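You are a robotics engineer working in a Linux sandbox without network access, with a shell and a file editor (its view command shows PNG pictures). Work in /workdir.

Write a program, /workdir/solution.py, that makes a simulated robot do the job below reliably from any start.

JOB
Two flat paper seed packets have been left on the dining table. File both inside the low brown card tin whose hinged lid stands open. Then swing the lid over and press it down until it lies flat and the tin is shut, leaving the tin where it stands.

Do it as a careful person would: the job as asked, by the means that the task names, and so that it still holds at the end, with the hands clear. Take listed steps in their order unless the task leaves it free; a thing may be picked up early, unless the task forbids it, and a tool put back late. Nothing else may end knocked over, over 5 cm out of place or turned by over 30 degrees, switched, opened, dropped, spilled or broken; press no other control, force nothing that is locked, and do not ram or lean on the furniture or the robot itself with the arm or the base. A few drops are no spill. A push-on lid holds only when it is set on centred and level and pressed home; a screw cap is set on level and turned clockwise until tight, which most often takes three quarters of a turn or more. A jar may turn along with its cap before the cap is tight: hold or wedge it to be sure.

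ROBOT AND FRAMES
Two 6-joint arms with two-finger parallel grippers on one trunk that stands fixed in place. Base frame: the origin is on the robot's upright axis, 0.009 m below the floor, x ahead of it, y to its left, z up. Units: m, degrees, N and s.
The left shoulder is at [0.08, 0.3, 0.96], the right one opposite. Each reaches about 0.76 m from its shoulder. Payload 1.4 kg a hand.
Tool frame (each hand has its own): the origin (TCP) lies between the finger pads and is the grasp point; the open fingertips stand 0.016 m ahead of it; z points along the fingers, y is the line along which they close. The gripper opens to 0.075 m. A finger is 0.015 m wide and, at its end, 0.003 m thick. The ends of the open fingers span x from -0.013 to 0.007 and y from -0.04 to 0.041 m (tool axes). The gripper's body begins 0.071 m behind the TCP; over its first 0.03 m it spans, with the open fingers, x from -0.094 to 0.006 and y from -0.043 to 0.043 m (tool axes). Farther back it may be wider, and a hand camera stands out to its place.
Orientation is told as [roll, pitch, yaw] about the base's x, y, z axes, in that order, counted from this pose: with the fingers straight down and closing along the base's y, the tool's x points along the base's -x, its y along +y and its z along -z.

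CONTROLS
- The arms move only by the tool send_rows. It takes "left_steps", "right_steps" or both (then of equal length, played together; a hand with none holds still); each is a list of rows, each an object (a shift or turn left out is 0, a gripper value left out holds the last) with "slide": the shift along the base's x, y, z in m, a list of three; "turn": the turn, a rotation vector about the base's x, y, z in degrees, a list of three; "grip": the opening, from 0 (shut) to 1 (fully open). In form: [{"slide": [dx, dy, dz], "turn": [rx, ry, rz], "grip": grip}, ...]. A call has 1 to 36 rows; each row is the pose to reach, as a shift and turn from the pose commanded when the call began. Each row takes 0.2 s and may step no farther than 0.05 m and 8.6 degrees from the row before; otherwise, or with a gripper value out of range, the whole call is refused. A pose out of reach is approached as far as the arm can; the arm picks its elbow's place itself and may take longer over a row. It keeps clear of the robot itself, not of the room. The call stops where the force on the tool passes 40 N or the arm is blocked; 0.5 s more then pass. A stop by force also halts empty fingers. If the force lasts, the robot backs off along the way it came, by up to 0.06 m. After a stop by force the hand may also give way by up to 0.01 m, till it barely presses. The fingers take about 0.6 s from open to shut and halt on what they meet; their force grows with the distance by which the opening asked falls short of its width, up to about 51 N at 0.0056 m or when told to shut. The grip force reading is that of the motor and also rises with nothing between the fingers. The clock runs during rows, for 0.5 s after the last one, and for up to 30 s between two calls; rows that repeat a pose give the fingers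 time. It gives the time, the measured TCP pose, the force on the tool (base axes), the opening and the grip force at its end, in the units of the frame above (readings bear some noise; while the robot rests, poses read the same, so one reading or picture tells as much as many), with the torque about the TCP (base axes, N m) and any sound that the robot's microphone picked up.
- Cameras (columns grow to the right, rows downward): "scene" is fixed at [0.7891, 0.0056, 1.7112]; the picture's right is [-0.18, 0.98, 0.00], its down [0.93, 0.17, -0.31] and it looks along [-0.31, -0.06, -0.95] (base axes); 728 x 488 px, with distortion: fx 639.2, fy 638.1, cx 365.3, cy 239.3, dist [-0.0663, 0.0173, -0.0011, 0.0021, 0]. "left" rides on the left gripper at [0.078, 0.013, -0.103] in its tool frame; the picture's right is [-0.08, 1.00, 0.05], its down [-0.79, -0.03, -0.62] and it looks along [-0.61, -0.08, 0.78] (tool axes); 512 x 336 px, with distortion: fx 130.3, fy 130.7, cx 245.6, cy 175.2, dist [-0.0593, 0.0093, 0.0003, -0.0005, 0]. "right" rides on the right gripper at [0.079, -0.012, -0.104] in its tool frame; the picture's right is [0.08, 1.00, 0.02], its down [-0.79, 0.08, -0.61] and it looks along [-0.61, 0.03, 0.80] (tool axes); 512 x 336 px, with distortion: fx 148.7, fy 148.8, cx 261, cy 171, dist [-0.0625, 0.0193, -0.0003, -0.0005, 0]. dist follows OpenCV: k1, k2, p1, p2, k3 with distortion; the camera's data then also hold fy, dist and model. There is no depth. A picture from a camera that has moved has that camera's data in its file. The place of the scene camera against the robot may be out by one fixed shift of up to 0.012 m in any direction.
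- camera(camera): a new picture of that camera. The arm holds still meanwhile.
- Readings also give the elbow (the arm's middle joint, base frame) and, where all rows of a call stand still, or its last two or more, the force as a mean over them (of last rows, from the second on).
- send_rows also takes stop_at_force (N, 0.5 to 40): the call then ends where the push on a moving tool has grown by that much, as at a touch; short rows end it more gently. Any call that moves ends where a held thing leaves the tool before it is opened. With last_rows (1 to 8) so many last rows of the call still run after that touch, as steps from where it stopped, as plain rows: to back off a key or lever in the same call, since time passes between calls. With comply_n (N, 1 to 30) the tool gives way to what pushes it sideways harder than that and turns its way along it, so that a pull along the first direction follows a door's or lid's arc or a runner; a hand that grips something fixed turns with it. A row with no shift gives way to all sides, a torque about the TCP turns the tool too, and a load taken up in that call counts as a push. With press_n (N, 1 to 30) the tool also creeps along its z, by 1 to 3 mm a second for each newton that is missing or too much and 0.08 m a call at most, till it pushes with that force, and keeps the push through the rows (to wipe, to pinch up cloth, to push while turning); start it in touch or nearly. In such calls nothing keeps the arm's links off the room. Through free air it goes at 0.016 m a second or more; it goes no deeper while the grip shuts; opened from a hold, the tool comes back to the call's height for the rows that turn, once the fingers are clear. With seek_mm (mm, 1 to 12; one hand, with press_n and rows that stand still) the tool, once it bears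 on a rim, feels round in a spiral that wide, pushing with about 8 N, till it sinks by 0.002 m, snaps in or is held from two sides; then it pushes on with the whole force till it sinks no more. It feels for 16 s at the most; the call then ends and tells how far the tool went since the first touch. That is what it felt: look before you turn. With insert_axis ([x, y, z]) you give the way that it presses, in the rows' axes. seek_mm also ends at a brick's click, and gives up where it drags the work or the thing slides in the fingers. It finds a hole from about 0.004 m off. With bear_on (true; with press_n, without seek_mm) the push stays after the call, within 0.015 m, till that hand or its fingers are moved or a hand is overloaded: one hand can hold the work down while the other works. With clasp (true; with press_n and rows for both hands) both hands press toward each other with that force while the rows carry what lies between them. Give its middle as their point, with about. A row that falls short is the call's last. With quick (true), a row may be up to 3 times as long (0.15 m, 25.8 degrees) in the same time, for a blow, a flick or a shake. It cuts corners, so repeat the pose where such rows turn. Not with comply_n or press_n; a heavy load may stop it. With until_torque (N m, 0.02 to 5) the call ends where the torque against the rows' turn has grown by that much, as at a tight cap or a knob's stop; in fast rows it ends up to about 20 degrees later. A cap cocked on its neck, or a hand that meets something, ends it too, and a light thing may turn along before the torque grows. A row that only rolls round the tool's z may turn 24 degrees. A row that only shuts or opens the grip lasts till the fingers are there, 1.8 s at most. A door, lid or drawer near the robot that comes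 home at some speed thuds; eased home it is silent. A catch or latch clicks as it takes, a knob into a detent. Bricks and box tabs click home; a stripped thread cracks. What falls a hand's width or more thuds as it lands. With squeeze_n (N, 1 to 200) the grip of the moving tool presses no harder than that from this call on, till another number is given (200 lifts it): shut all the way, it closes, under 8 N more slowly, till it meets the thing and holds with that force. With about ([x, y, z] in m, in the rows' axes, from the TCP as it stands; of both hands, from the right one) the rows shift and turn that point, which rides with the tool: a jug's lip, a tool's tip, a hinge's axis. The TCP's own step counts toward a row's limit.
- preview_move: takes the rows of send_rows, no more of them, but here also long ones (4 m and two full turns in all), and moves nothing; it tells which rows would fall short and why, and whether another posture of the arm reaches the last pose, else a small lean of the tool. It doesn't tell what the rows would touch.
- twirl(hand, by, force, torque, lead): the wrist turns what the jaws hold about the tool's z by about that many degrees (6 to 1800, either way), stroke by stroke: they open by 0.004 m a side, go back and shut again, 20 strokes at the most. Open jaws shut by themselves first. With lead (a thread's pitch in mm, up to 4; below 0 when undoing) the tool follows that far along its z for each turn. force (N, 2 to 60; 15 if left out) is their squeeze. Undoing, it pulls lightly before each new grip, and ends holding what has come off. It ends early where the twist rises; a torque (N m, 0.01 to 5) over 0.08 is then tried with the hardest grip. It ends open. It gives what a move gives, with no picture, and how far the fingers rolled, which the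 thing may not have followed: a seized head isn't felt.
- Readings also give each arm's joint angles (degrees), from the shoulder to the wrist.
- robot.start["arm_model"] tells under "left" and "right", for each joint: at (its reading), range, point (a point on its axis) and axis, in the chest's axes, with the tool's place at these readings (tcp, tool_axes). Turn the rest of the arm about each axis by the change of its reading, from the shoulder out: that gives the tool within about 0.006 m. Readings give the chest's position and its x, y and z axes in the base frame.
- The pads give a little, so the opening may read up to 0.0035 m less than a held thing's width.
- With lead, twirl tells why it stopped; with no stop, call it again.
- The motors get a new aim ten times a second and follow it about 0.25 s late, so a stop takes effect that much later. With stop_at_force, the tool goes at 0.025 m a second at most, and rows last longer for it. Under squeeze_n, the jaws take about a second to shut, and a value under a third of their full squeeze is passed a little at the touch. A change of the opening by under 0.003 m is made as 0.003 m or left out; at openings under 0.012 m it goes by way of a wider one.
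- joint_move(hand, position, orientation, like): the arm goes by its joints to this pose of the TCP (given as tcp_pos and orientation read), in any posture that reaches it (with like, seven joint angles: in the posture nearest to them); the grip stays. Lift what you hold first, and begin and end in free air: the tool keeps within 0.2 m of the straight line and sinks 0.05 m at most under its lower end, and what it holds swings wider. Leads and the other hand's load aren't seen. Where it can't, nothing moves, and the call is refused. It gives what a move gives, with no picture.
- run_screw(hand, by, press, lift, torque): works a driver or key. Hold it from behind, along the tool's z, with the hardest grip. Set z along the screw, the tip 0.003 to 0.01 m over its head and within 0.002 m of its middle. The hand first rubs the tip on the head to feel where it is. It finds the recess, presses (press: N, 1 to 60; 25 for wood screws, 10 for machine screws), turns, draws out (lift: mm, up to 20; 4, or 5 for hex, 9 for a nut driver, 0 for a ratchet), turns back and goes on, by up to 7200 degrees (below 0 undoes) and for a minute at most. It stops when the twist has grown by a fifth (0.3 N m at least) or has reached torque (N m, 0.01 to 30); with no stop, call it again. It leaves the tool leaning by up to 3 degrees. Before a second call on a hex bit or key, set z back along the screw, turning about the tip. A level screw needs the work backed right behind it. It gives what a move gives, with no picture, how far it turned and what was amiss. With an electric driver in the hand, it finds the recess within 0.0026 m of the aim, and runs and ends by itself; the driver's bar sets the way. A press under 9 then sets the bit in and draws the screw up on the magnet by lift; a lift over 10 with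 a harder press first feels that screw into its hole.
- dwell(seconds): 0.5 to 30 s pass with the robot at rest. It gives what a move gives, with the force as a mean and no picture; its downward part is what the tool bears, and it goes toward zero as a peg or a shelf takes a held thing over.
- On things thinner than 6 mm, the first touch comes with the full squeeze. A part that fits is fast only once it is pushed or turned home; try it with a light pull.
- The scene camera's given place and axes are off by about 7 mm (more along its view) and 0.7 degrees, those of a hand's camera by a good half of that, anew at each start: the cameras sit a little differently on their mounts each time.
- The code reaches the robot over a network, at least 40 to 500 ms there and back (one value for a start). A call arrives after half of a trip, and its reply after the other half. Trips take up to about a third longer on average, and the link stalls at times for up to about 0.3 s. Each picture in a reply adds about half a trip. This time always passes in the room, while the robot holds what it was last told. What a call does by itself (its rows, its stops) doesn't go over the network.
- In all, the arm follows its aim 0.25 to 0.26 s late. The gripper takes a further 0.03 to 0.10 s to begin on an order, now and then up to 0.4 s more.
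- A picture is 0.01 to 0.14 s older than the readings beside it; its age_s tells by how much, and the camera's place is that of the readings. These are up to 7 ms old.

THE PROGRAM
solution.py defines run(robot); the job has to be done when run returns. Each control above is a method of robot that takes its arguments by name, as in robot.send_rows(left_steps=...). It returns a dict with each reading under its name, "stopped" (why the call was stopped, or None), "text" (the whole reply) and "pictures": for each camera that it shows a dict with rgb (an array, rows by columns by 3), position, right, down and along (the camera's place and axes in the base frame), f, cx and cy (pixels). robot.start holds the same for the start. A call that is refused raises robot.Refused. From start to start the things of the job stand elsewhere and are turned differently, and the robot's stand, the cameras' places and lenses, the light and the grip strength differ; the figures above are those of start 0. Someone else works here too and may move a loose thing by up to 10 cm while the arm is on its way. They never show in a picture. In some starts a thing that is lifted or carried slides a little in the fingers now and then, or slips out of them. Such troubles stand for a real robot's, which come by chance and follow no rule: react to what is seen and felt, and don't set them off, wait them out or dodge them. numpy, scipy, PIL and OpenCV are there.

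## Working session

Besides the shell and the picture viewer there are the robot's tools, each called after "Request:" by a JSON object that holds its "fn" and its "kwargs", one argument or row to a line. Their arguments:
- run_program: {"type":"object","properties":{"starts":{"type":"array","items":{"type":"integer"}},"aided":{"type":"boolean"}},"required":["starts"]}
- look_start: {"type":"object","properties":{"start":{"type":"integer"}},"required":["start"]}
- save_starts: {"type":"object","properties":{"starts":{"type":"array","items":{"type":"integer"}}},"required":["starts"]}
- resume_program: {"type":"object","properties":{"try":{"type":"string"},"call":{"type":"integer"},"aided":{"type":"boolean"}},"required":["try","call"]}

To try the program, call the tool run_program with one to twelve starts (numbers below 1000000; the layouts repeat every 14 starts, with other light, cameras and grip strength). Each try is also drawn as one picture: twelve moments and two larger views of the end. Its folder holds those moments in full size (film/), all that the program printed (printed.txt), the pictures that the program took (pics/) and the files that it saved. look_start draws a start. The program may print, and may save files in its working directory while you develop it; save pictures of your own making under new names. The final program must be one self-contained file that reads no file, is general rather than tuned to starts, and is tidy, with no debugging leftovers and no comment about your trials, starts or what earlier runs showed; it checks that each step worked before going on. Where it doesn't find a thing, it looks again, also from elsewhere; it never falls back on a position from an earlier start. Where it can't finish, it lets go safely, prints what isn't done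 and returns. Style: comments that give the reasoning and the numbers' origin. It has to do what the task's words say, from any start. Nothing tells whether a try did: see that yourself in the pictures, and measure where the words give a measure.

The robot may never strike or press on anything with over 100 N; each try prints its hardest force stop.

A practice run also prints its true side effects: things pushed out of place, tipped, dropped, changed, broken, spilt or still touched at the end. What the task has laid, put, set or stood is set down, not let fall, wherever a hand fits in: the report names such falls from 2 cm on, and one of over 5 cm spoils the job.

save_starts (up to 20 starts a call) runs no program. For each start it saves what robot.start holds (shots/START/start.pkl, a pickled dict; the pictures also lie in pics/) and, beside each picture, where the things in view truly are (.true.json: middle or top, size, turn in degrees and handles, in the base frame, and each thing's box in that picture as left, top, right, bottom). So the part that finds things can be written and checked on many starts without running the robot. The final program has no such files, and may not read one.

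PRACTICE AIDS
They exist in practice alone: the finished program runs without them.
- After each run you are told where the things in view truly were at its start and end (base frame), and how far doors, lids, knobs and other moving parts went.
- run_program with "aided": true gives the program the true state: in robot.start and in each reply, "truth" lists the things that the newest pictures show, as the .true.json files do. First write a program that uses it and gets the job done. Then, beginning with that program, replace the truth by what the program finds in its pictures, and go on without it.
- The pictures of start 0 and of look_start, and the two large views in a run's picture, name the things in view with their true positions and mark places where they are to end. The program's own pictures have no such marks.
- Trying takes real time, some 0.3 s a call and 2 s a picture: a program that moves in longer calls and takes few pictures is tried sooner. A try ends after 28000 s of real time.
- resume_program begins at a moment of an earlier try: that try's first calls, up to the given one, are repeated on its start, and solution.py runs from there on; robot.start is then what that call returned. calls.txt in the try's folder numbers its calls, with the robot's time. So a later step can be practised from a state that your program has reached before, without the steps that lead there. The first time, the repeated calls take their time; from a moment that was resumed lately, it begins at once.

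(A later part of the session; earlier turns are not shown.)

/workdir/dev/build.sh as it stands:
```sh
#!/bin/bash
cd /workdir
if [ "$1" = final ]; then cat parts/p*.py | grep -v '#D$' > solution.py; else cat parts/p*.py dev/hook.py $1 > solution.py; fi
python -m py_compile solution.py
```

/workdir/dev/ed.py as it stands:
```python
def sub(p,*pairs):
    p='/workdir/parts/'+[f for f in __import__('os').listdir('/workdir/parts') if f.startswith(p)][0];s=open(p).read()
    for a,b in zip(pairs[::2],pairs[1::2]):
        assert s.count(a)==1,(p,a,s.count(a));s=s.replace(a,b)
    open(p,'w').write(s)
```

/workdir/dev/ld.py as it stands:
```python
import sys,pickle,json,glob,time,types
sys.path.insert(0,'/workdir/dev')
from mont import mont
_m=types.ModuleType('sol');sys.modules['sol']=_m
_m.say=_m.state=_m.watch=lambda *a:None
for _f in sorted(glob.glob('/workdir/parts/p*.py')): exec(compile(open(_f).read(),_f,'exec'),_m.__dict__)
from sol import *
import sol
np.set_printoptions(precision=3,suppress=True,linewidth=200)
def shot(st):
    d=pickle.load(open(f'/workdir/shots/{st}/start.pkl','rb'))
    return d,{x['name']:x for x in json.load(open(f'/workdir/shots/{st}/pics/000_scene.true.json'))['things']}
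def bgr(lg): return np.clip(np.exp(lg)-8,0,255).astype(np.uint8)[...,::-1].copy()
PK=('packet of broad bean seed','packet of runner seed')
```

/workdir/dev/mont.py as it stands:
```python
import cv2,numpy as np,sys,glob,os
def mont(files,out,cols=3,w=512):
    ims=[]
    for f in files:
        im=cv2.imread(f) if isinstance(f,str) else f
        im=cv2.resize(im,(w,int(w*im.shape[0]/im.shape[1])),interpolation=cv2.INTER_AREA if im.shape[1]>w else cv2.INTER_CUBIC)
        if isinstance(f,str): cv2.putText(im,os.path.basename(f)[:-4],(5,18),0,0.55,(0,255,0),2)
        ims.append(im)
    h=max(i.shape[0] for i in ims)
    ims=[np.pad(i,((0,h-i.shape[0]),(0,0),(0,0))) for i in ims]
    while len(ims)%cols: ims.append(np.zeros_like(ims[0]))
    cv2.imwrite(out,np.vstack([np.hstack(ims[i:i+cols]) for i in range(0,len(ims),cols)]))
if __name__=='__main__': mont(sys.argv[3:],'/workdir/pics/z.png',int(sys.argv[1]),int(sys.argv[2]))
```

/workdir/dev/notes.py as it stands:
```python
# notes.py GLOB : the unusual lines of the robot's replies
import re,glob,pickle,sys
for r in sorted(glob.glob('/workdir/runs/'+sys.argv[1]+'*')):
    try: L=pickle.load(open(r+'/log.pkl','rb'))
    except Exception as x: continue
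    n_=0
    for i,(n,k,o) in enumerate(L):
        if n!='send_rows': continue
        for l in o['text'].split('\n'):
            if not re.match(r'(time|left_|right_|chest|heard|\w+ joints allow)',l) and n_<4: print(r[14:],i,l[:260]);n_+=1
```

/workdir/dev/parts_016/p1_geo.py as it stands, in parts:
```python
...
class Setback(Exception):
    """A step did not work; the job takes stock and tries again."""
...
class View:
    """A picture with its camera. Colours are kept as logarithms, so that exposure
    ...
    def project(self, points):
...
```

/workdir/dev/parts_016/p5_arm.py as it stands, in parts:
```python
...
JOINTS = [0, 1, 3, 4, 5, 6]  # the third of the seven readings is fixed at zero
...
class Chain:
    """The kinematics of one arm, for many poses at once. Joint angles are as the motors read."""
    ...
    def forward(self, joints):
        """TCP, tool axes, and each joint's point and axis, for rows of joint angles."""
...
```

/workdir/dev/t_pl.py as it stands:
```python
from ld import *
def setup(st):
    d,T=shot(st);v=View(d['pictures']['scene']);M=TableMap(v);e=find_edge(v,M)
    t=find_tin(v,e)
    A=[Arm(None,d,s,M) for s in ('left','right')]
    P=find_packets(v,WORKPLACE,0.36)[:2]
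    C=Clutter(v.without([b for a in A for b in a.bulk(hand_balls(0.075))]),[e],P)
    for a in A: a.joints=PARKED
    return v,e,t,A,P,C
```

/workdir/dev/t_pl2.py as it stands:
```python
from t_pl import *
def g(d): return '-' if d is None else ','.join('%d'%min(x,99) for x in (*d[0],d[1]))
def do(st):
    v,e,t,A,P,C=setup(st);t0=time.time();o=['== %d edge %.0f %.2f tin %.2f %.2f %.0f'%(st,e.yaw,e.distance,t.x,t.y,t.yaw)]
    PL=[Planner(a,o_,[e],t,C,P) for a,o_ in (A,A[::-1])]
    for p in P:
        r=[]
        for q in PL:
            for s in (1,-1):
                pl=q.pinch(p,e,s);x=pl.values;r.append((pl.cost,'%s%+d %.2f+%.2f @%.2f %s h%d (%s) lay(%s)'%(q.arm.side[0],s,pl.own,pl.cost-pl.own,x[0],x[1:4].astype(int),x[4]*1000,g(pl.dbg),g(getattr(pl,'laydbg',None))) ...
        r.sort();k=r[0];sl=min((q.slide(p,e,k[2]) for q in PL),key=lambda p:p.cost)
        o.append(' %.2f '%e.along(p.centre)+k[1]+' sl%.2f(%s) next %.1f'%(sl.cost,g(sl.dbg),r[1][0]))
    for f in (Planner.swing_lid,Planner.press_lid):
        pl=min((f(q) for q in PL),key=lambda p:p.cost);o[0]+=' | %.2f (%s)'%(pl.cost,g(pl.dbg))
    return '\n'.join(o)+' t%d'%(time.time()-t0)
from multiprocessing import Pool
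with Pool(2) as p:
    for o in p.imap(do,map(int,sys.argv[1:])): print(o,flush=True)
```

View /workdir/pics/z2.png

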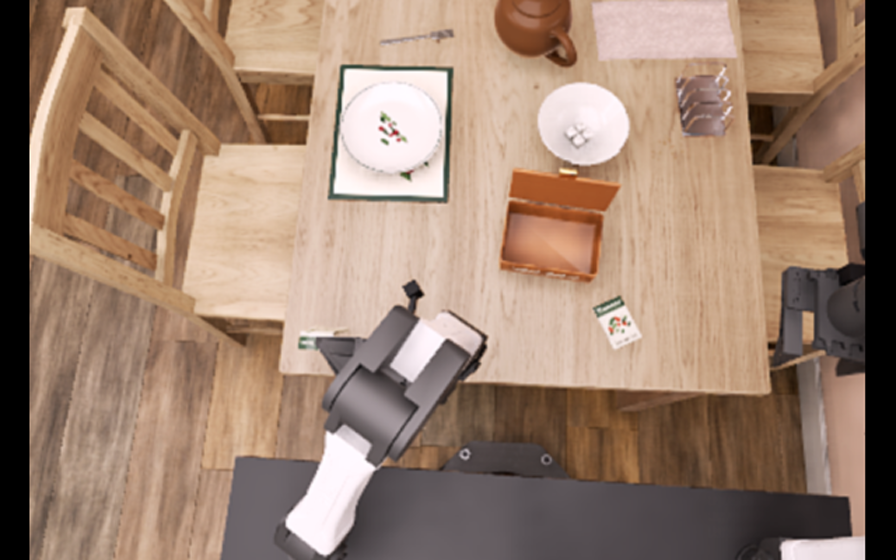

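```bash
cd /workdir/dev && cat > v_wr.py <<'E'
from ld import *
ims=[]
for st,s in ((7,'right'),(3,'right'),(5,'left'),(5,'right'),(4,'right'),(12,'right'),(10,'right'),(13,'left')):
    d,T=shot(st);v=View(d['pictures']['scene']);c=Chain(d,s);q=np.array(d[s+'_joint angles'])[JOINTS][None];_,_,P,A=c.forward(q);P,A=P[0],A[0]
    ax=A[4]*np.sign(A[4][0]);m=v.project(P[4]);K=2.2
    im=cv2.resize(cv2.getRectSubPix(bgr(v.log*0.7+1.7),(200,200),tuple(m)),None,fx=K,fy=K,interpolation=cv2.INTER_CUBIC)
    def ball(p,r,col): cv2.circle(im,tuple(np.int32((v.project(p)-m+100)*K)),int(K*r*v.focal[0]/((p-v.position)@v.axes[:,2])),col,1)
    ball(P[3],.046,(0,255,0));ball(P[4],.046,(0,255,0));ball(P[4]+0.025*ax,0.042,(0,0,255));ball(P[4],0.003,(255,0,0))
    ims.append(im);print(np.sign(A[4][0]),end=' ')
mont(ims,'/workdir/pics/z.png',4,440)
E
python v_wr.py
```

```text
-1.0 -1.0 1.0 -1.0 -1.0 -1.0 -1.0 1.0 
```

View /workdir/pics/z.png

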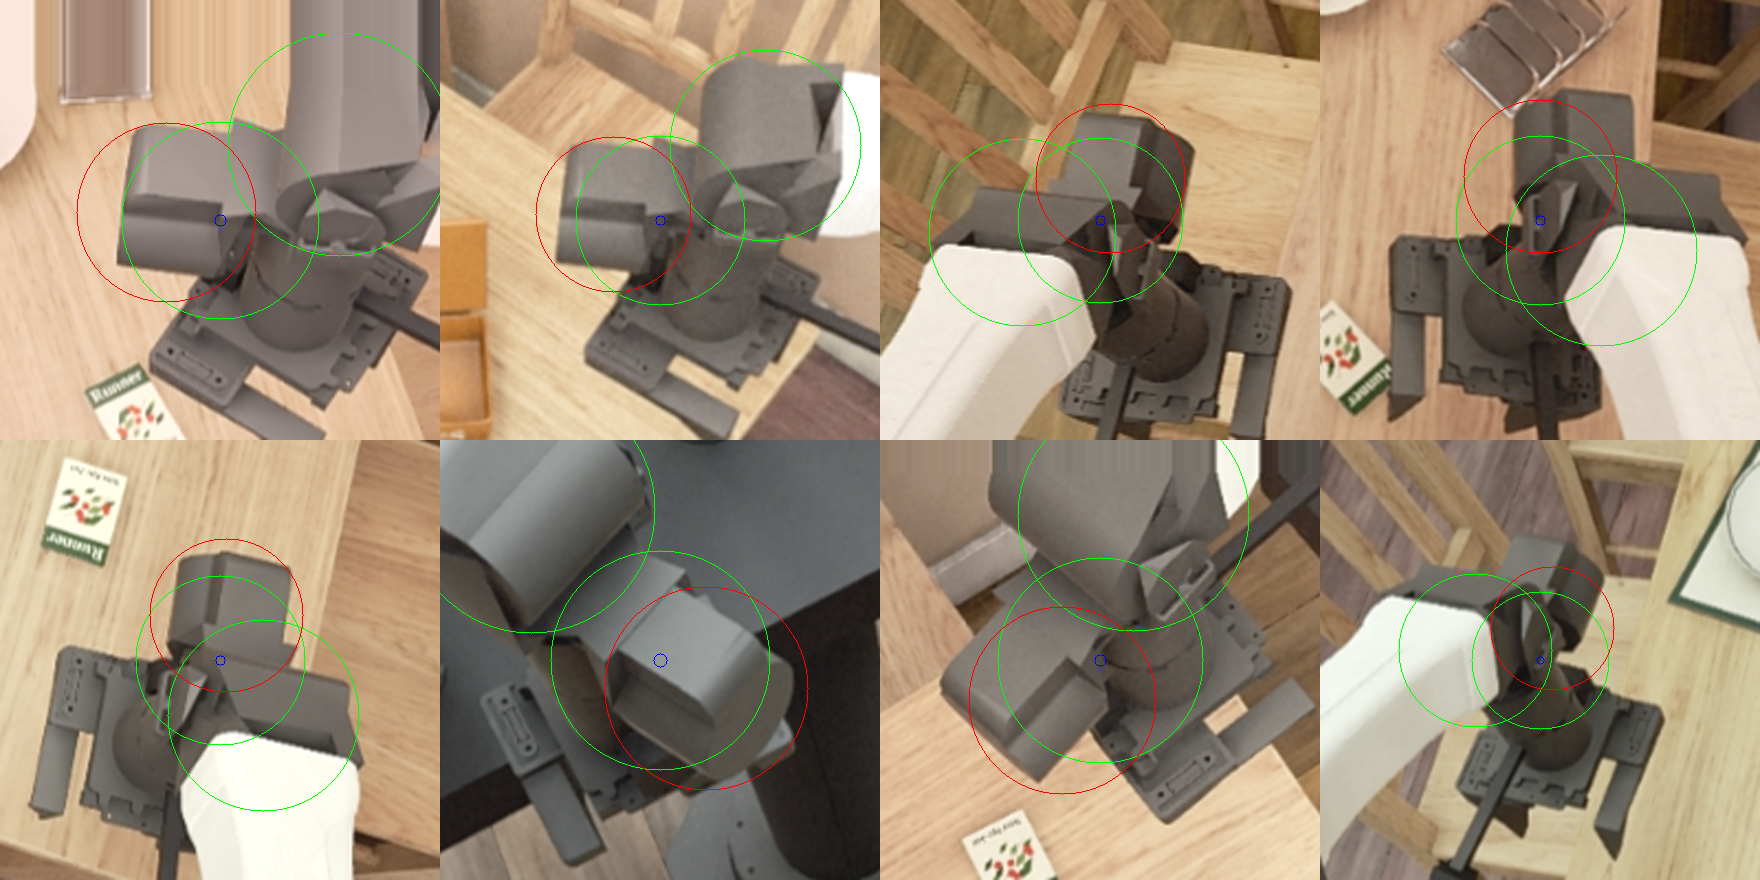

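```bash
cd /workdir/dev && python - <<'E'
from ed import sub
sub('p5','''        self.tcp = np.array(model["tcp"]) + chest
''','''        # The fifth joint's point goes out along its axis, to the middle of its jutting motor.
        outward = np.sign(self.axes[4] @ (self.points[4] - self.points[5]))
        self.points[4] += 0.018 * outward * self.axes[4]
        self.tcp = np.array(model["tcp"]) + chest
''','''# a stretched elbow has no hold on the reach
''','''# a stretched elbow has no hold on the reach
        self.low[1] = max(self.low[1], -25)  # leant farther back, the arm could fold onto itself
''','''            if reply["stopped"]:
                self.command = self.read_tcp, self.read_tool
                raise Setback(reply["stopped"])
''','''            if reply["stopped"] or "out of reach" in reply["text"]:
                self.command = self.read_tcp, self.read_tool  # the next rows count from here
                raise Setback(reply["stopped"] or "the arm fell short of a pose")
''')
E
python t_pl2.py 14 15 16 17 18 19 20 21 22 23 24 25 26 27
```

```text
== 14 edge -2 0.37 tin 0.65 0.00 105 | 0.05 (99,56,18,99,67,19) | 1.31 (58,26,20,99,81,9)
 -0.23 r-1 1.43+1.11 @0.04 [83 19 -3] h65 (11,99,99,24,99,7) lay(33,11,24,99,49,9) sl0.45(45,32,34,99,93,11) next 4.4
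 0.21 r-1 0.25+1.12 @0.25 [84 15  1] h96 (12,82,24,42,99,14) lay(33,11,23,99,49,9) sl0.31(36,82,41,99,10,11) next 3.7 t14
== 15 edge 6 0.36 tin 0.64 0.04 -90 | 0.05 (68,38,18,99,77,20) | 0.78 (76,27,20,99,95,10)
 0.16 l+1 1.27+1.19 @0.27 [-83  14   8] h44 (6,99,99,20,54,8) lay(33,15,29,99,9,10) sl0.48(36,45,91,95,10,16) next 2.5
 -0.14 l+1 0.30+1.26 @-0.17 [-86  21  -1] h88 (13,74,24,24,99,11) lay(32,14,30,99,9,10) sl0.18(41,77,34,99,99,24) next 3.4 t15
== 16 edge 1 0.31 tin 0.55 -0.00 -5 | 0.06 (95,50,16,97,55,12) | 0.07 (74,27,20,99,99,11)
 -0.13 l+1 0.74+1.04 @-0.18 [-92  31  -7] h95 (10,66,79,21,99,11) lay(25,10,11,99,88,11) sl0.12(40,29,36,47,99,30) next 2.6
 0.23 l-1 0.91+1.00 @0.32 [83 15  1] h47 (11,99,99,12,99,7) lay(37,13,20,99,99,30) sl0.14(41,94,99,61,56,30) next 2.3 t16
== 17 edge -6 0.31 tin 0.56 -0.17 -54 | 0.05 (83,41,16,99,99,20) | 0.03 (74,27,20,99,93,11)
 -0.12 l+1 0.67+1.31 @-0.15 [-92  23 -10] h86 (10,83,99,19,99,10) lay(34,9,30,84,99,7) sl0.15(41,36,87,74,99,23) next 2.7
 0.21 r-1 0.79+0.86 @0.28 [92 33 -6] h99 (10,99,99,21,80,13) lay(25,11,15,99,75,11) sl1.31(34,99,99,99,-11,11) next 2.0 t15
== 18 edge -4 0.37 tin 0.60 -0.07 -1 | 0.72 (50,43,4,80,42,9) | 0.44 (74,27,20,99,99,10)
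 -0.24 l+1 0.23+1.37 @-0.23 [-84  15   1] h99 (12,65,99,49,99,13) lay(37,13,19,94,96,6) sl0.32(33,64,64,99,51,11) next 2.5
 0.18 r-1 0.23+0.99 @0.19 [84 15  1] h95 (12,64,98,51,99,12) lay(31,12,18,99,82,11) sl0.06(41,97,99,99,71,14) next 2.7 t15
== 19 edge -5 0.32 tin 0.55 -0.05 80 | 0.05 (99,61,17,99,72,29) | 0.07 (77,27,20,99,90,11)
 -0.21 r+1 1.03+0.65 @-0.21 [-87  28   1] h41 (11,56,99,15,99,6) lay(24,12,16,99,63,11) sl0.18(41,60,99,57,99,30) next 2.4
 0.16 r-1 0.79+1.01 @0.30 [92 23 -7] h98 (10,88,74,18,85,20) lay(33,13,31,99,72,11) sl1.00(7,65,26,99,5,28) next 3.1 t15
== 20 edge -3 0.37 tin 0.58 -0.00 65 | 0.05 (83,53,17,99,62,36) | 0.36 (74,27,20,99,99,10)
 -0.13 r+1 1.31+1.00 @-0.28 [-81  16   4] h38 (13,99,99,62,99,3) lay(37,13,30,99,99,20) sl0.21(41,70,99,99,99,16) next 2.5
 0.12 r-1 0.29+0.92 @0.16 [85 19 -1] h98 (13,32,45,32,99,11) lay(26,12,16,99,99,11) sl0.21(45,34,32,99,99,35) next 3.5 t15
== 21 edge -42 0.25 tin 0.44 -0.03 21 | 0.05 (99,52,18,99,99,22) | 0.00 (76,27,20,99,99,23)
 0.11 l-1 5.08+0.97 @0.22 [-39  14   0] h52 (10,2,23,23,99,9) lay(33,11,49,75,99,31) sl5.61(41,6,59,41,99,31) next 6.2
 0.49 l-1 0.80+0.95 @0.60 [78 13  2] h82 (10,39,33,96,99,7) lay(33,14,32,89,99,11) sl0.27(45,74,48,99,99,11) next 2.8 t16
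== 22 edge -1 0.32 tin 0.54 -0.11 -107 | 0.05 (99,61,17,99,99,29) | 0.12 (76,26,20,99,83,11)
 -0.25 l+1 0.86+1.24 @-0.21 [-93  29 -11] h85 (11,27,23,18,99,10) lay(31,16,20,99,25,22) sl0.22(41,68,33,42,99,27) next 2.6
 0.10 l-1 1.39+1.19 @0.25 [83 19  4] h42 (12,99,99,13,99,4) lay(42,15,24,93,53,9) sl0.28(36,81,99,79,9,18) next 2.9 t16
== 23 edge 3 0.31 tin 0.56 -0.10 115 | 0.05 (72,35,17,99,99,30) | 0.18 (75,26,20,99,99,10)
 0.23 r-1 0.69+1.42 @0.24 [92 29 -8] h94 (10,99,99,20,83,11) lay(31,15,17,99,99,9) sl0.27(34,99,99,71,11,11) next 15.1
 -0.19 r+1 1.73+1.12 @-0.20 [-89  40  11] h30 (13,60,22,26,99,5) lay(39,15,19,99,99,10) sl0.06(41,30,52,99,99,14) next 3.2 t16
== 24 edge -5 0.30 tin 0.52 -0.09 -10 | 0.05 (96,58,16,99,63,12) | 0.00 (72,27,20,99,96,11)
 -0.29 l+1 0.75+1.17 @-0.24 [-92  31  -7] h97 (10,64,71,20,99,11) lay(29,10,15,42,88,11) sl0.30(41,61,42,63,71,19) next 3.2
 0.14 r-1 1.05+0.98 @0.16 [95 35 -9] h75 (11,79,99,18,99,10) lay(17,8,10,99,64,16) sl0.17(41,60,98,98,28,18) next 2.5 t17
== 25 edge 5 0.36 tin 0.53 0.06 14 | 0.07 (76,34,14,87,31,11) | 0.03 (73,27,20,99,99,11)
 -0.15 l+1 0.28+0.88 @-0.18 [-85  19   0] h99 (12,30,58,24,99,11) lay(22,10,13,99,99,11) sl0.26(34,30,34,99,61,11) next 2.2
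 0.15 r-1 0.24+0.95 @0.16 [84 16  1] h96 (13,19,49,26,99,11) lay(26,11,17,57,99,11) sl1.72(12,29,24,99,-17,12) next 2.1 t15
== 26 edge -6 0.35 tin 0.60 -0.07 72 | 0.05 (53,29,17,99,35,26) | 0.27 (74,27,20,99,99,10)
 -0.20 r+1 1.17+1.01 @-0.19 [-83  29   6] h51 (16,92,99,31,99,4) lay(37,13,33,99,92,18) sl0.24(41,42,99,90,99,15) next 2.8
 0.13 r-1 0.47+1.09 @0.23 [88 23  0] h78 (11,91,24,22,90,13) lay(37,13,32,99,91,11) sl0.15(37,80,34,99,68,11) next 3.4 t15
== 27 edge 4 0.37 tin 0.58 0.02 76 | 0.05 (91,48,17,99,70,15) | 0.45 (78,27,20,99,99,10)
 -0.26 l+1 0.23+1.96 @-0.26 [-84  15   1] h97 (12,54,99,33,99,17) lay(37,11,19,99,99,29) sl0.09(41,98,99,99,99,20) next 2.4
 0.13 r-1 0.25+0.81 @0.15 [85 16  0] h94 (12,35,25,32,99,11) lay(26,13,23,99,89,10) sl0.08(34,39,33,99,99,11) next 3.1 t16
```

```bash
cd /workdir && dev/build.sh && echo ok
```

```text
ok
```

Request:
{"fn": "run_program", "kwargs": {
  "starts": [7,21,35,49,22,36,26,30,41,37],
  "aided": true
}}

```text
start 7: the program ran to its end; ended at 372 s after 156 calls; force stops 0; side effects: none; picture: runs/018_start7/film.png
truly, at the start (base frame, m): packet of broad bean seed middle [0.583, 0.145, 0.744], turned 33.0 degrees; recipes tin middle [0.45, -0.022, 0.768], turned -68.0 degrees; packet of runner seed middle [0.418, -0.215, 0.744], turned -119.0 degrees; recipes tin lid middle [0.51, 0.003, 0.861], turned to 92.2 degrees (shut 0.0, open 105.0)
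truly, at the end (base frame, m): recipes tin middle [0.45, -0.022, 0.768], turned -68.0 degrees; recipes tin lid middle [0.446, -0.023, 0.802], turned to 3.4 degrees (shut 0.0, open 105.0); sugar lump middle [0.669, -0.333, 0.761], turned -65.0 degrees
truly, parts that move: recipes tin lid turns from 0 (shut) to 105 (open) degrees: 92.2 at the start, 3.4 to 92.3 on the way, 3.4 at the end
Trying again: the packet is no longer where it was.
Trying again: the tin is not to be seen.
Trying again: the tin is not to be seen.
Trying again: the tin is not to be seen.
Trying again: the tin is not to be seen.
Trying again: the tin is not to be seen.
Trying again: the tin is not to be seen.
Trying again: the tin is not to be seen.
Trying again: the tin is not to be seen.
Trying again: the tin is not to be seen.
Trying again: the tin is not to be seen.
Trying again: the tin is not to be seen.
Trying again: the tin is not to be seen.
Trying again: the tin is not to be seen.
Trying again: the tin is not to be seen.
Trying again: the tin is not to be seen.
Trying again: the tin is not to be seen.
Not done, as there were too many setbacks: 2 of 2 packets are filed, and the lid is not latched.

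start 21: the program ran to its end; ended at 336 s after 135 calls; force stops 0; side effects: none; picture: runs/018_start21/film.png
truly, at the start (base frame, m): packet of broad bean seed middle [0.583, 0.145, 0.744], turned 33.0 degrees; recipes tin middle [0.45, -0.022, 0.768], turned -68.0 degrees; packet of runner seed middle [0.418, -0.215, 0.744], turned -119.0 degrees; recipes tin lid middle [0.51, 0.003, 0.861], turned to 92.2 degrees (shut 0.0, open 105.0)
truly, at the end (base frame, m): recipes tin middle [0.45, -0.022, 0.768], turned -68.0 degrees; recipes tin lid middle [0.446, -0.023, 0.798], turned to -0.0 degrees (shut 0.0, open 105.0); sugar lump middle [0.669, -0.333, 0.761], turned -65.0 degrees
truly, parts that move: recipes tin lid turns from 0 (shut) to 105 (open) degrees: 92.2 at the start, -0 to 92.3 on the way, -0 at the end
Trying again: the packet is slipping from under the fingers.
Both packets are filed and the lid has clicked shut.

start 35: the program ran to its end; ended at 338 s after 115 calls; force stops 0; side effects: none; picture: runs/018_start35/film.png
truly, at the start (base frame, m): packet of broad bean seed middle [0.583, 0.145, 0.744], turned 33.0 degrees; recipes tin middle [0.45, -0.022, 0.768], turned -68.0 degrees; packet of runner seed middle [0.418, -0.215, 0.744], turned -119.0 degrees; recipes tin lid middle [0.51, 0.003, 0.861], turned to 92.2 degrees (shut 0.0, open 105.0)
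truly, at the end (base frame, m): recipes tin middle [0.45, -0.022, 0.768], turned -68.0 degrees; recipes tin lid middle [0.446, -0.023, 0.798], turned to -0.0 degrees (shut 0.0, open 105.0); sugar lump middle [0.669, -0.333, 0.761], turned -65.0 degrees
truly, parts that move: recipes tin lid turns from 0 (shut) to 105 (open) degrees: 92.2 at the start, -0 to 92.3 on the way, -0 at the end
Both packets are filed and the lid has clicked shut.

start 49: the program ran to its end; ended at 298 s after 117 calls; force stops 0; side effects: none; picture: runs/018_start49/film.png
truly, at the start (base frame, m): packet of broad bean seed middle [0.583, 0.145, 0.744], turned 33.0 degrees; recipes tin middle [0.45, -0.022, 0.768], turned -68.0 degrees; packet of runner seed middle [0.418, -0.215, 0.744], turned -119.0 degrees; recipes tin lid middle [0.51, 0.003, 0.861], turned to 92.2 degrees (shut 0.0, open 105.0)
truly, at the end (base frame, m): recipes tin middle [0.45, -0.022, 0.768], turned -68.0 degrees; recipes tin lid middle [0.446, -0.023, 0.798], turned to -0.0 degrees (shut 0.0, open 105.0); sugar lump middle [0.669, -0.333, 0.761], turned -65.0 degrees
truly, parts that move: recipes tin lid turns from 0 (shut) to 105 (open) degrees: 92.2 at the start, -0 to 92.3 on the way, -0 at the end
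Both packets are filed and the lid has clicked shut.

start 22: the program ran to its end; ended at 301 s after 113 calls; force stops 0; side effects: none; picture: runs/018_start22/film.png
truly, at the start (base frame, m): packet of broad bean seed middle [0.518, 0.097, 0.754], turned 89.0 degrees; recipes tin middle [0.529, -0.109, 0.777], turned 163.0 degrees; packet of runner seed middle [0.338, -0.247, 0.754], turned 11.0 degrees; recipes tin lid middle [0.506, -0.181, 0.866], turned to 103.1 degrees (shut 0.0, open 105.0); toast rack middle [0.762, -0.358, 0.783], turned -34.0 degrees; sugar lump middle [0.736, -0.14, 0.771], turned -43.0 degrees; tea plate middle [0.748, 0.161, 0.766], turned -177.0 degrees; sugar lump middle [0.749, -0.153, 0.771], turned -43.0 degrees; place mat middle [0.748, 0.161, 0.754], turned -177.0 degrees; sugar bowl middle [0.75, -0.139, 0.783], turned -43.0 degrees; sugar lump middle [0.751, -0.125, 0.771], turned -43.0 degrees; sugar lump middle [0.765, -0.138, 0.771], turned -43.0 degrees
truly, at the end (base frame, m): packet of broad bean seed middle [0.508, -0.104, 0.761]; recipes tin middle [0.529, -0.109, 0.777], turned 163.0 degrees; packet of runner seed middle [0.527, -0.105, 0.758]; recipes tin lid middle [0.53, -0.106, 0.807], turned to -0.0 degrees (shut 0.0, open 105.0)
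truly, parts that move: recipes tin lid turns from 0 (shut) to 105 (open) degrees: 103.1 at the start, -0 to 103.2 on the way, -0 at the end
Both packets are filed and the lid has clicked shut.

start 36: the program ran to its end; ended at 265 s after 113 calls; force stops 0; side effects: none; picture: runs/018_start36/film.png
truly, at the start (base frame, m): packet of broad bean seed middle [0.518, 0.097, 0.754], turned 89.0 degrees; recipes tin middle [0.529, -0.109, 0.777], turned 163.0 degrees; packet of runner seed middle [0.338, -0.247, 0.754], turned 11.0 degrees; recipes tin lid middle [0.506, -0.181, 0.866], turned to 103.1 degrees (shut 0.0, open 105.0); toast rack middle [0.762, -0.358, 0.783], turned -34.0 degrees; sugar lump middle [0.736, -0.14, 0.771], turned -43.0 degrees; tea plate middle [0.748, 0.161, 0.766], turned -177.0 degrees; sugar lump middle [0.749, -0.153, 0.771], turned -43.0 degrees; place mat middle [0.748, 0.161, 0.754], turned -177.0 degrees; sugar bowl middle [0.75, -0.139, 0.783], turned -43.0 degrees; sugar lump middle [0.751, -0.125, 0.771], turned -43.0 degrees; sugar lump middle [0.765, -0.138, 0.771], turned -43.0 degrees
truly, at the end (base frame, m): packet of broad bean seed middle [0.505, -0.104, 0.761]; recipes tin middle [0.529, -0.109, 0.777], turned 163.0 degrees; packet of runner seed middle [0.526, -0.105, 0.758]; recipes tin lid middle [0.53, -0.106, 0.807], turned to -0.0 degrees (shut 0.0, open 105.0)
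truly, parts that move: recipes tin lid turns from 0 (shut) to 105 (open) degrees: 103.1 at the start, -0 to 103.2 on the way, -0 at the end
Both packets are filed and the lid has clicked shut.

start 26: the program ran to its end; ended at 263 s after 117 calls; force stops 0; side effects: none; picture: runs/018_start26/film.png
truly, at the start (base frame, m): packet of broad bean seed middle [0.455, 0.085, 0.756], turned -98.0 degrees; recipes tin middle [0.588, -0.063, 0.778], turned -18.0 degrees; packet of runner seed middle [0.529, -0.255, 0.756], turned 140.0 degrees; recipes tin lid middle [0.611, 0.006, 0.862], turned to 103.9 degrees (shut 0.0, open 105.0)
truly, at the end (base frame, m): packet of broad bean seed middle [0.573, -0.073, 0.76]; recipes tin middle [0.588, -0.063, 0.778], turned -18.0 degrees; recipes tin lid middle [0.587, -0.067, 0.806], turned to -0.0 degrees (shut 0.0, open 105.0)
truly, parts that move: recipes tin lid turns from 0 (shut) to 105 (open) degrees: 103.9 at the start, -0 to 104 on the way, -0 at the end
Both packets are filed and the lid has clicked shut.

start 30: the program ran to its end; ended at 290 s after 121 calls; force stops 0; side effects: none; picture: runs/018_start30/film.png
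truly, at the start (base frame, m): packet of broad bean seed middle [0.403, 0.231, 0.757], turned 83.0 degrees; recipes tin middle [0.539, -0.009, 0.78], turned -95.0 degrees; packet of runner seed middle [0.414, -0.127, 0.757], turned -62.0 degrees; recipes tin lid middle [0.596, -0.014, 0.868], turned to 88.5 degrees (shut 0.0, open 105.0); tea plate middle [0.736, 0.277, 0.77], turned -178.0 degrees; place mat middle [0.736, 0.277, 0.757], turned -178.0 degrees; sugar lump middle [0.729, -0.053, 0.775], turned 41.0 degrees; sugar lump middle [0.743, -0.069, 0.775], turned 41.0 degrees; sugar bowl middle [0.743, -0.055, 0.787], turned 41.0 degrees; toast rack middle [0.827, -0.278, 0.786], turned 5.0 degrees; sugar lump middle [0.744, -0.04, 0.775], turned 41.0 degrees; sugar lump middle [0.757, -0.057, 0.775], turned 41.0 degrees
truly, at the end (base frame, m): packet of broad bean seed middle [0.52, -0.016, 0.763]; recipes tin middle [0.539, -0.009, 0.78], turned -95.0 degrees; packet of runner seed middle [0.548, 0.006, 0.762]; recipes tin lid middle [0.535, -0.009, 0.808], turned to -0.0 degrees (shut 0.0, open 105.0)
truly, parts that move: recipes tin lid turns from 0 (shut) to 105 (open) degrees: 88.5 at the start, -0 to 88.5 on the way, -0 at the end
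Trying again: the packet is no longer where it was.
Both packets are filed and the lid has clicked shut.

start 41: the program ran to its end; ended at 333 s after 120 calls; force stops 0; side effects: none; picture: runs/018_start41/film.png
truly, at the start (base frame, m): packet of broad bean seed middle [0.403, 0.154, 0.762], turned -130.0 degrees; recipes tin middle [0.579, 0.02, 0.786], turned -14.0 degrees; packet of runner seed middle [0.476, -0.234, 0.762], turned -46.0 degrees; recipes tin lid middle [0.598, 0.096, 0.878], turned to 103.6 degrees (shut 0.0, open 105.0); tea plate middle [0.807, 0.214, 0.775], turned 171.0 degrees; place mat middle [0.807, 0.214, 0.762], turned 171.0 degrees
truly, at the end (base frame, m): recipes tin middle [0.579, 0.02, 0.786], turned -14.0 degrees; recipes tin lid middle [0.578, 0.016, 0.817], turned to -0.0 degrees (shut 0.0, open 105.0)
truly, parts that move: recipes tin lid turns from 0 (shut) to 105 (open) degrees: 103.6 at the start, -0 to 103.7 on the way, -0 at the end
Both packets are filed and the lid has clicked shut.

start 37: the program ran to its end; ended at 698 s after 280 calls; force stops 0; side effects: packet of runner seed was let fall 2 cm into its place; picture: runs/018_start37/film.png
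truly, at the start (base frame, m): packet of broad bean seed middle [0.519, 0.262, 0.745], turned -152.0 degrees; recipes tin middle [0.556, -0.102, 0.768], turned 25.0 degrees; packet of runner seed middle [0.383, -0.174, 0.745], turned -55.0 degrees; recipes tin lid middle [0.526, -0.039, 0.858], turned to 97.1 degrees (shut 0.0, open 105.0)
truly, at the end (base frame, m): packet of broad bean seed middle [0.545, -0.094, 0.753]; recipes tin middle [0.556, -0.102, 0.768], turned 25.0 degrees; packet of runner seed middle [0.538, -0.101, 0.749]; recipes tin lid middle [0.556, -0.103, 0.813], turned to 14.0 degrees (shut 0.0, open 105.0)
truly, parts that move: recipes tin lid turns from 0 (shut) to 105 (open) degrees: 97.1 at the start, 14 to 97.1 on the way, 14 at the end
Trying again: the packet is no longer where it was.
Not done, as there were too many setbacks: 2 of 2 packets are filed, and the lid is not latched.
```

```bash
cd /workdir/dev && python notes.py 018; grep -h "side" ../runs/018_*/out.txt | cut -c1-100; for s in 7 37; do grep "tin 0\|tin -\|swung" ../runs/018_start$s/out.txt | head -12 | cut -c1-130; done; grep "gripped\|lifted\|over \|down\| out \|empty\|plan" ../runs/018_start37/out.txt | head -10 | cut -c1-170; for d in ../runs/01[68]*; do echo -n "${d: -7} "; grep "tin 0" $d/out.txt | tail -2 | awk '{printf "%s %s  ",$3,$8}'; grep swung $d/out.txt | tail -1 | grep -o "lid [0-9.]*"; done
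```

```text
48   side 0.825 0.463
52   side 0.460 0.195
52 side E[47.9 -0.106 [-0.552 -0.252]]
49   side 0.900 0.251
49 side E[48.9 -0.093 [-0.545 -0.245]]
47   side 0.887 0.181
47 side E[48.6 -0.108 [-0.567 -0.267]]
49   side 0.663 0.137
49 side E[48.7 -0.116 [-0.553 -0.253]]
3   tin 0.90 T[0.437 -0.032 22.6 0.166 92.9]
45   tin 0.88 T[0.437 -0.032 22.6 0.166 93.1]
55   tin 0.88 T[0.437 -0.032 22.6 0.166 93.1]
98   tin 0.87 T[0.437 -0.032 22.5 0.166 93.6]
106 swung tip [360 -338 136] w0.0 38.1 F [-1 0 -3]  lid 3.4 [0.450 -0.022 0.768] 0
109   tin 0.24 T[0.435 -0.033 21.9 0.166 76.2]
109   tin 0.24 T[0.435 -0.033 21.9 0.166 76.2]
110   tin -0.63 T[0.434 -0.022 24.1 0.151 -1.6]
110   tin -0.63 T[0.434 -0.022 24.1 0.151 -1.6]
111   tin 0.46 T[0.436 -0.032 22.1 0.163 5.0]
111   tin 0.46 T[0.436 -0.032 22.1 0.163 5.0]
112   tin 0.24 T[0.435 -0.033 21.9 0.166 76.2]
2   tin 0.94 T[0.548 -0.095 115.2 0.163 97.8]
8   tin 0.94 T[0.548 -0.095 115.2 0.163 97.8]
50   tin 0.85 T[0.548 -0.095 115.3 0.163 97.3]
94   tin 0.84 T[0.548 -0.095 115.3 0.163 97.0]
102 swung tip [248 -148 134] w0.0 43.2 F [2 1 -2]  lid 18.9 [0.556 -0.102 0.768] 0
105   tin 0.66 T[0.549 -0.097 115.1 0.166 28.5]
113 swung tip [248 -152 137] w0.0 39.5 F [0 -1 -3]  lid 18.9 [0.556 -0.102 0.768] 0
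116   tin 0.66 T[0.549 -0.097 115.1 0.166 29.1]
124 swung tip [247 -151 136] w0.0 43.9 F [2 -1 -4]  lid 18.9 [0.556 -0.102 0.768] 0
127   tin 0.66 T[0.549 -0.097 115.1 0.166 29.0]
135 swung tip [245 -153 131] w0.0 45.0 F [0 -1 -2]  lid 18.9 [0.556 -0.102 0.768] 0
138   tin 0.66 T[0.549 -0.097 115.1 0.166 28.9]
2 plan right cost 0.15 [-74.4 90.0 90.0 -1.3 0.568 -0.002 -0.020 0.000] [[41 40 52 98 99] 18]
8 plan right cost 0.10 [-69.0 90.0 90.0 -0.112 0.227 -0.003 -0.002 0.000] [[41 30 56 99 99] 18]
23 plan right cost 2.08 [-0.269 80.4 10.5 7.1 0.067] [[11 99 99 28 99] 8]
31 gripped tip [-10 -266 8] w1.8 58.8 F [-1 0 -1]  rel [24 7 18] z [5 5 11 2 1]
33 lifted tip [57 -268 107] w2.0 7.9 F [-1 -1 -2]  rel [9 21 15] z [89 102 111 63 54] exp [30 0 15] [109 119 101 112]
33 plan right cost 1.31 [76.7 35.0 -54.0 0.000 -0.006] [[37 21 17 99 99] 9]
37 over tip [256 -101 144] w2.0 8.3 F [-1 0 2]  rel [15 16 15] z [130 145 113 113 130] exp [30 0 15] [98 124 142 168]
42 down tip [243 -105 45] w2.0 8.7 F [0 1 2]  rel [12 14 14] z [34 47 30 25 33] exp [30 0 15] [0 26 43 69]
46 out tip [234 -134 125] w25.0 0.100 F [0 2 -3]  rel [44 88 89] z [7 8 8 6 10]
47 empty tip [234 -133 129] w0.0 33.2 F [0 0 -2]  rel [45 91 90] z [7 8 8 6 10]
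start14 0.79 6.0]  0.80 2.9]  lid 3.4
start15 0.95 14.1]  0.92 -0.425]  lid 15.1
start16 0.94 13.0]  0.81 -0.203]  lid 12.9
start17 0.91 21.3]  0.94 -0.908]  lid 17.7
start18 0.96 19.0]  0.88 1.2]  lid 12.7
start19 0.89 0.088]  0.90 -4.0]  lid 3.4
start20 0.34 90.2]  0.97 0.230]  lid 16.5
start22 0.95 104.3]  0.95 104.3]  start23 0.95 17.7]  0.98 0.230]  lid 17.3
start24 0.96 19.0]  0.94 0.746]  lid 17.1
start25 0.97 18.1]  0.77 -7.7]  lid 16.5
start27 0.88 0.840]  0.90 -3.8]  lid 3.4
start21 0.17 88.0]  0.89 1.2]  lid 3.3
start22 0.98 17.8]  0.92 -0.427]  lid 17.5
start26 0.95 15.6]  0.95 0.934]  lid 15.4
start30 0.89 15.3]  0.80 1.3]  lid 17.9
start35 0.80 19.8]  0.87 21.1]  lid 3.4
start36 0.99 16.1]  0.93 -0.917]  lid 17.1
start37 0.76 29.4]  0.76 29.1]  lid 14.0
start41 0.87 2.4]  0.87 -4.2]  lid 3.4
start49 0.94 1.2]  0.94 1.2]  lid 3.4
_start7 0.45 5.0]  0.45 5.0]  lid 3.4
```

```bash
cd /workdir && ls dev dev/parts 2>/dev/null | head -80 && wc -l dev/parts/*.py 2>/dev/null; cat dev/build.sh; ls runs | tail -30
```

```text
dev:
a1.py
a2.py
a3.py
a4.py
a5.py
a6.py
base.py
build.sh
cal.pkl
crop.py
e1.py
e2.py
e3.py
e4.py
ed.py
fing.py
hook.py
k1.py
k2.py
k3.py
k4.py
k5.py
k6.py
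kin0.py
last.sh
ld.py
mk_tr.py
mont.py
notes.py
parts_015
parts_016
path.py
pics.py
rim.py
spy.py
t_7.py
t_cal.py
t_cal0.py
t_cool.py
t_de.py
t_edge.py
t_ft.py
t_ik.py
t_pk.py
t_pl.py
t_pl2.py
t_rt.py
t_rt2.py
t_self.py
t_sh.py
t_side.py
t_side2.py
t_side3.py
t_side4.py
t_st.py
t_sv.py
t_sv2.py
t_tin.py
t_tip.py
t_tr.py
tinmv.py
v7.py
v_tin.py
v_wr.py
vis0.py
zoom.py
#!/bin/bash
cd /workdir
if [ "$1" = final ]; then cat parts/p*.py | grep -v '#D$' > solution.py; else cat parts/p*.py dev/hook.py $1 > solution.py; fi
python -m py_compile solution.py
015_start8
016_start14
016_start15
016_start16
016_start17
016_start18
016_start19
016_start20
016_start22
016_start23
016_start24
016_start25
016_start27
017_start14
017_start18
017_start21
017_start22
017_start35
017_start49
017_start7
018_start21
018_start22
018_start26
018_start30
018_start35
018_start36
018_start37
018_start41
018_start49
018_start7
```

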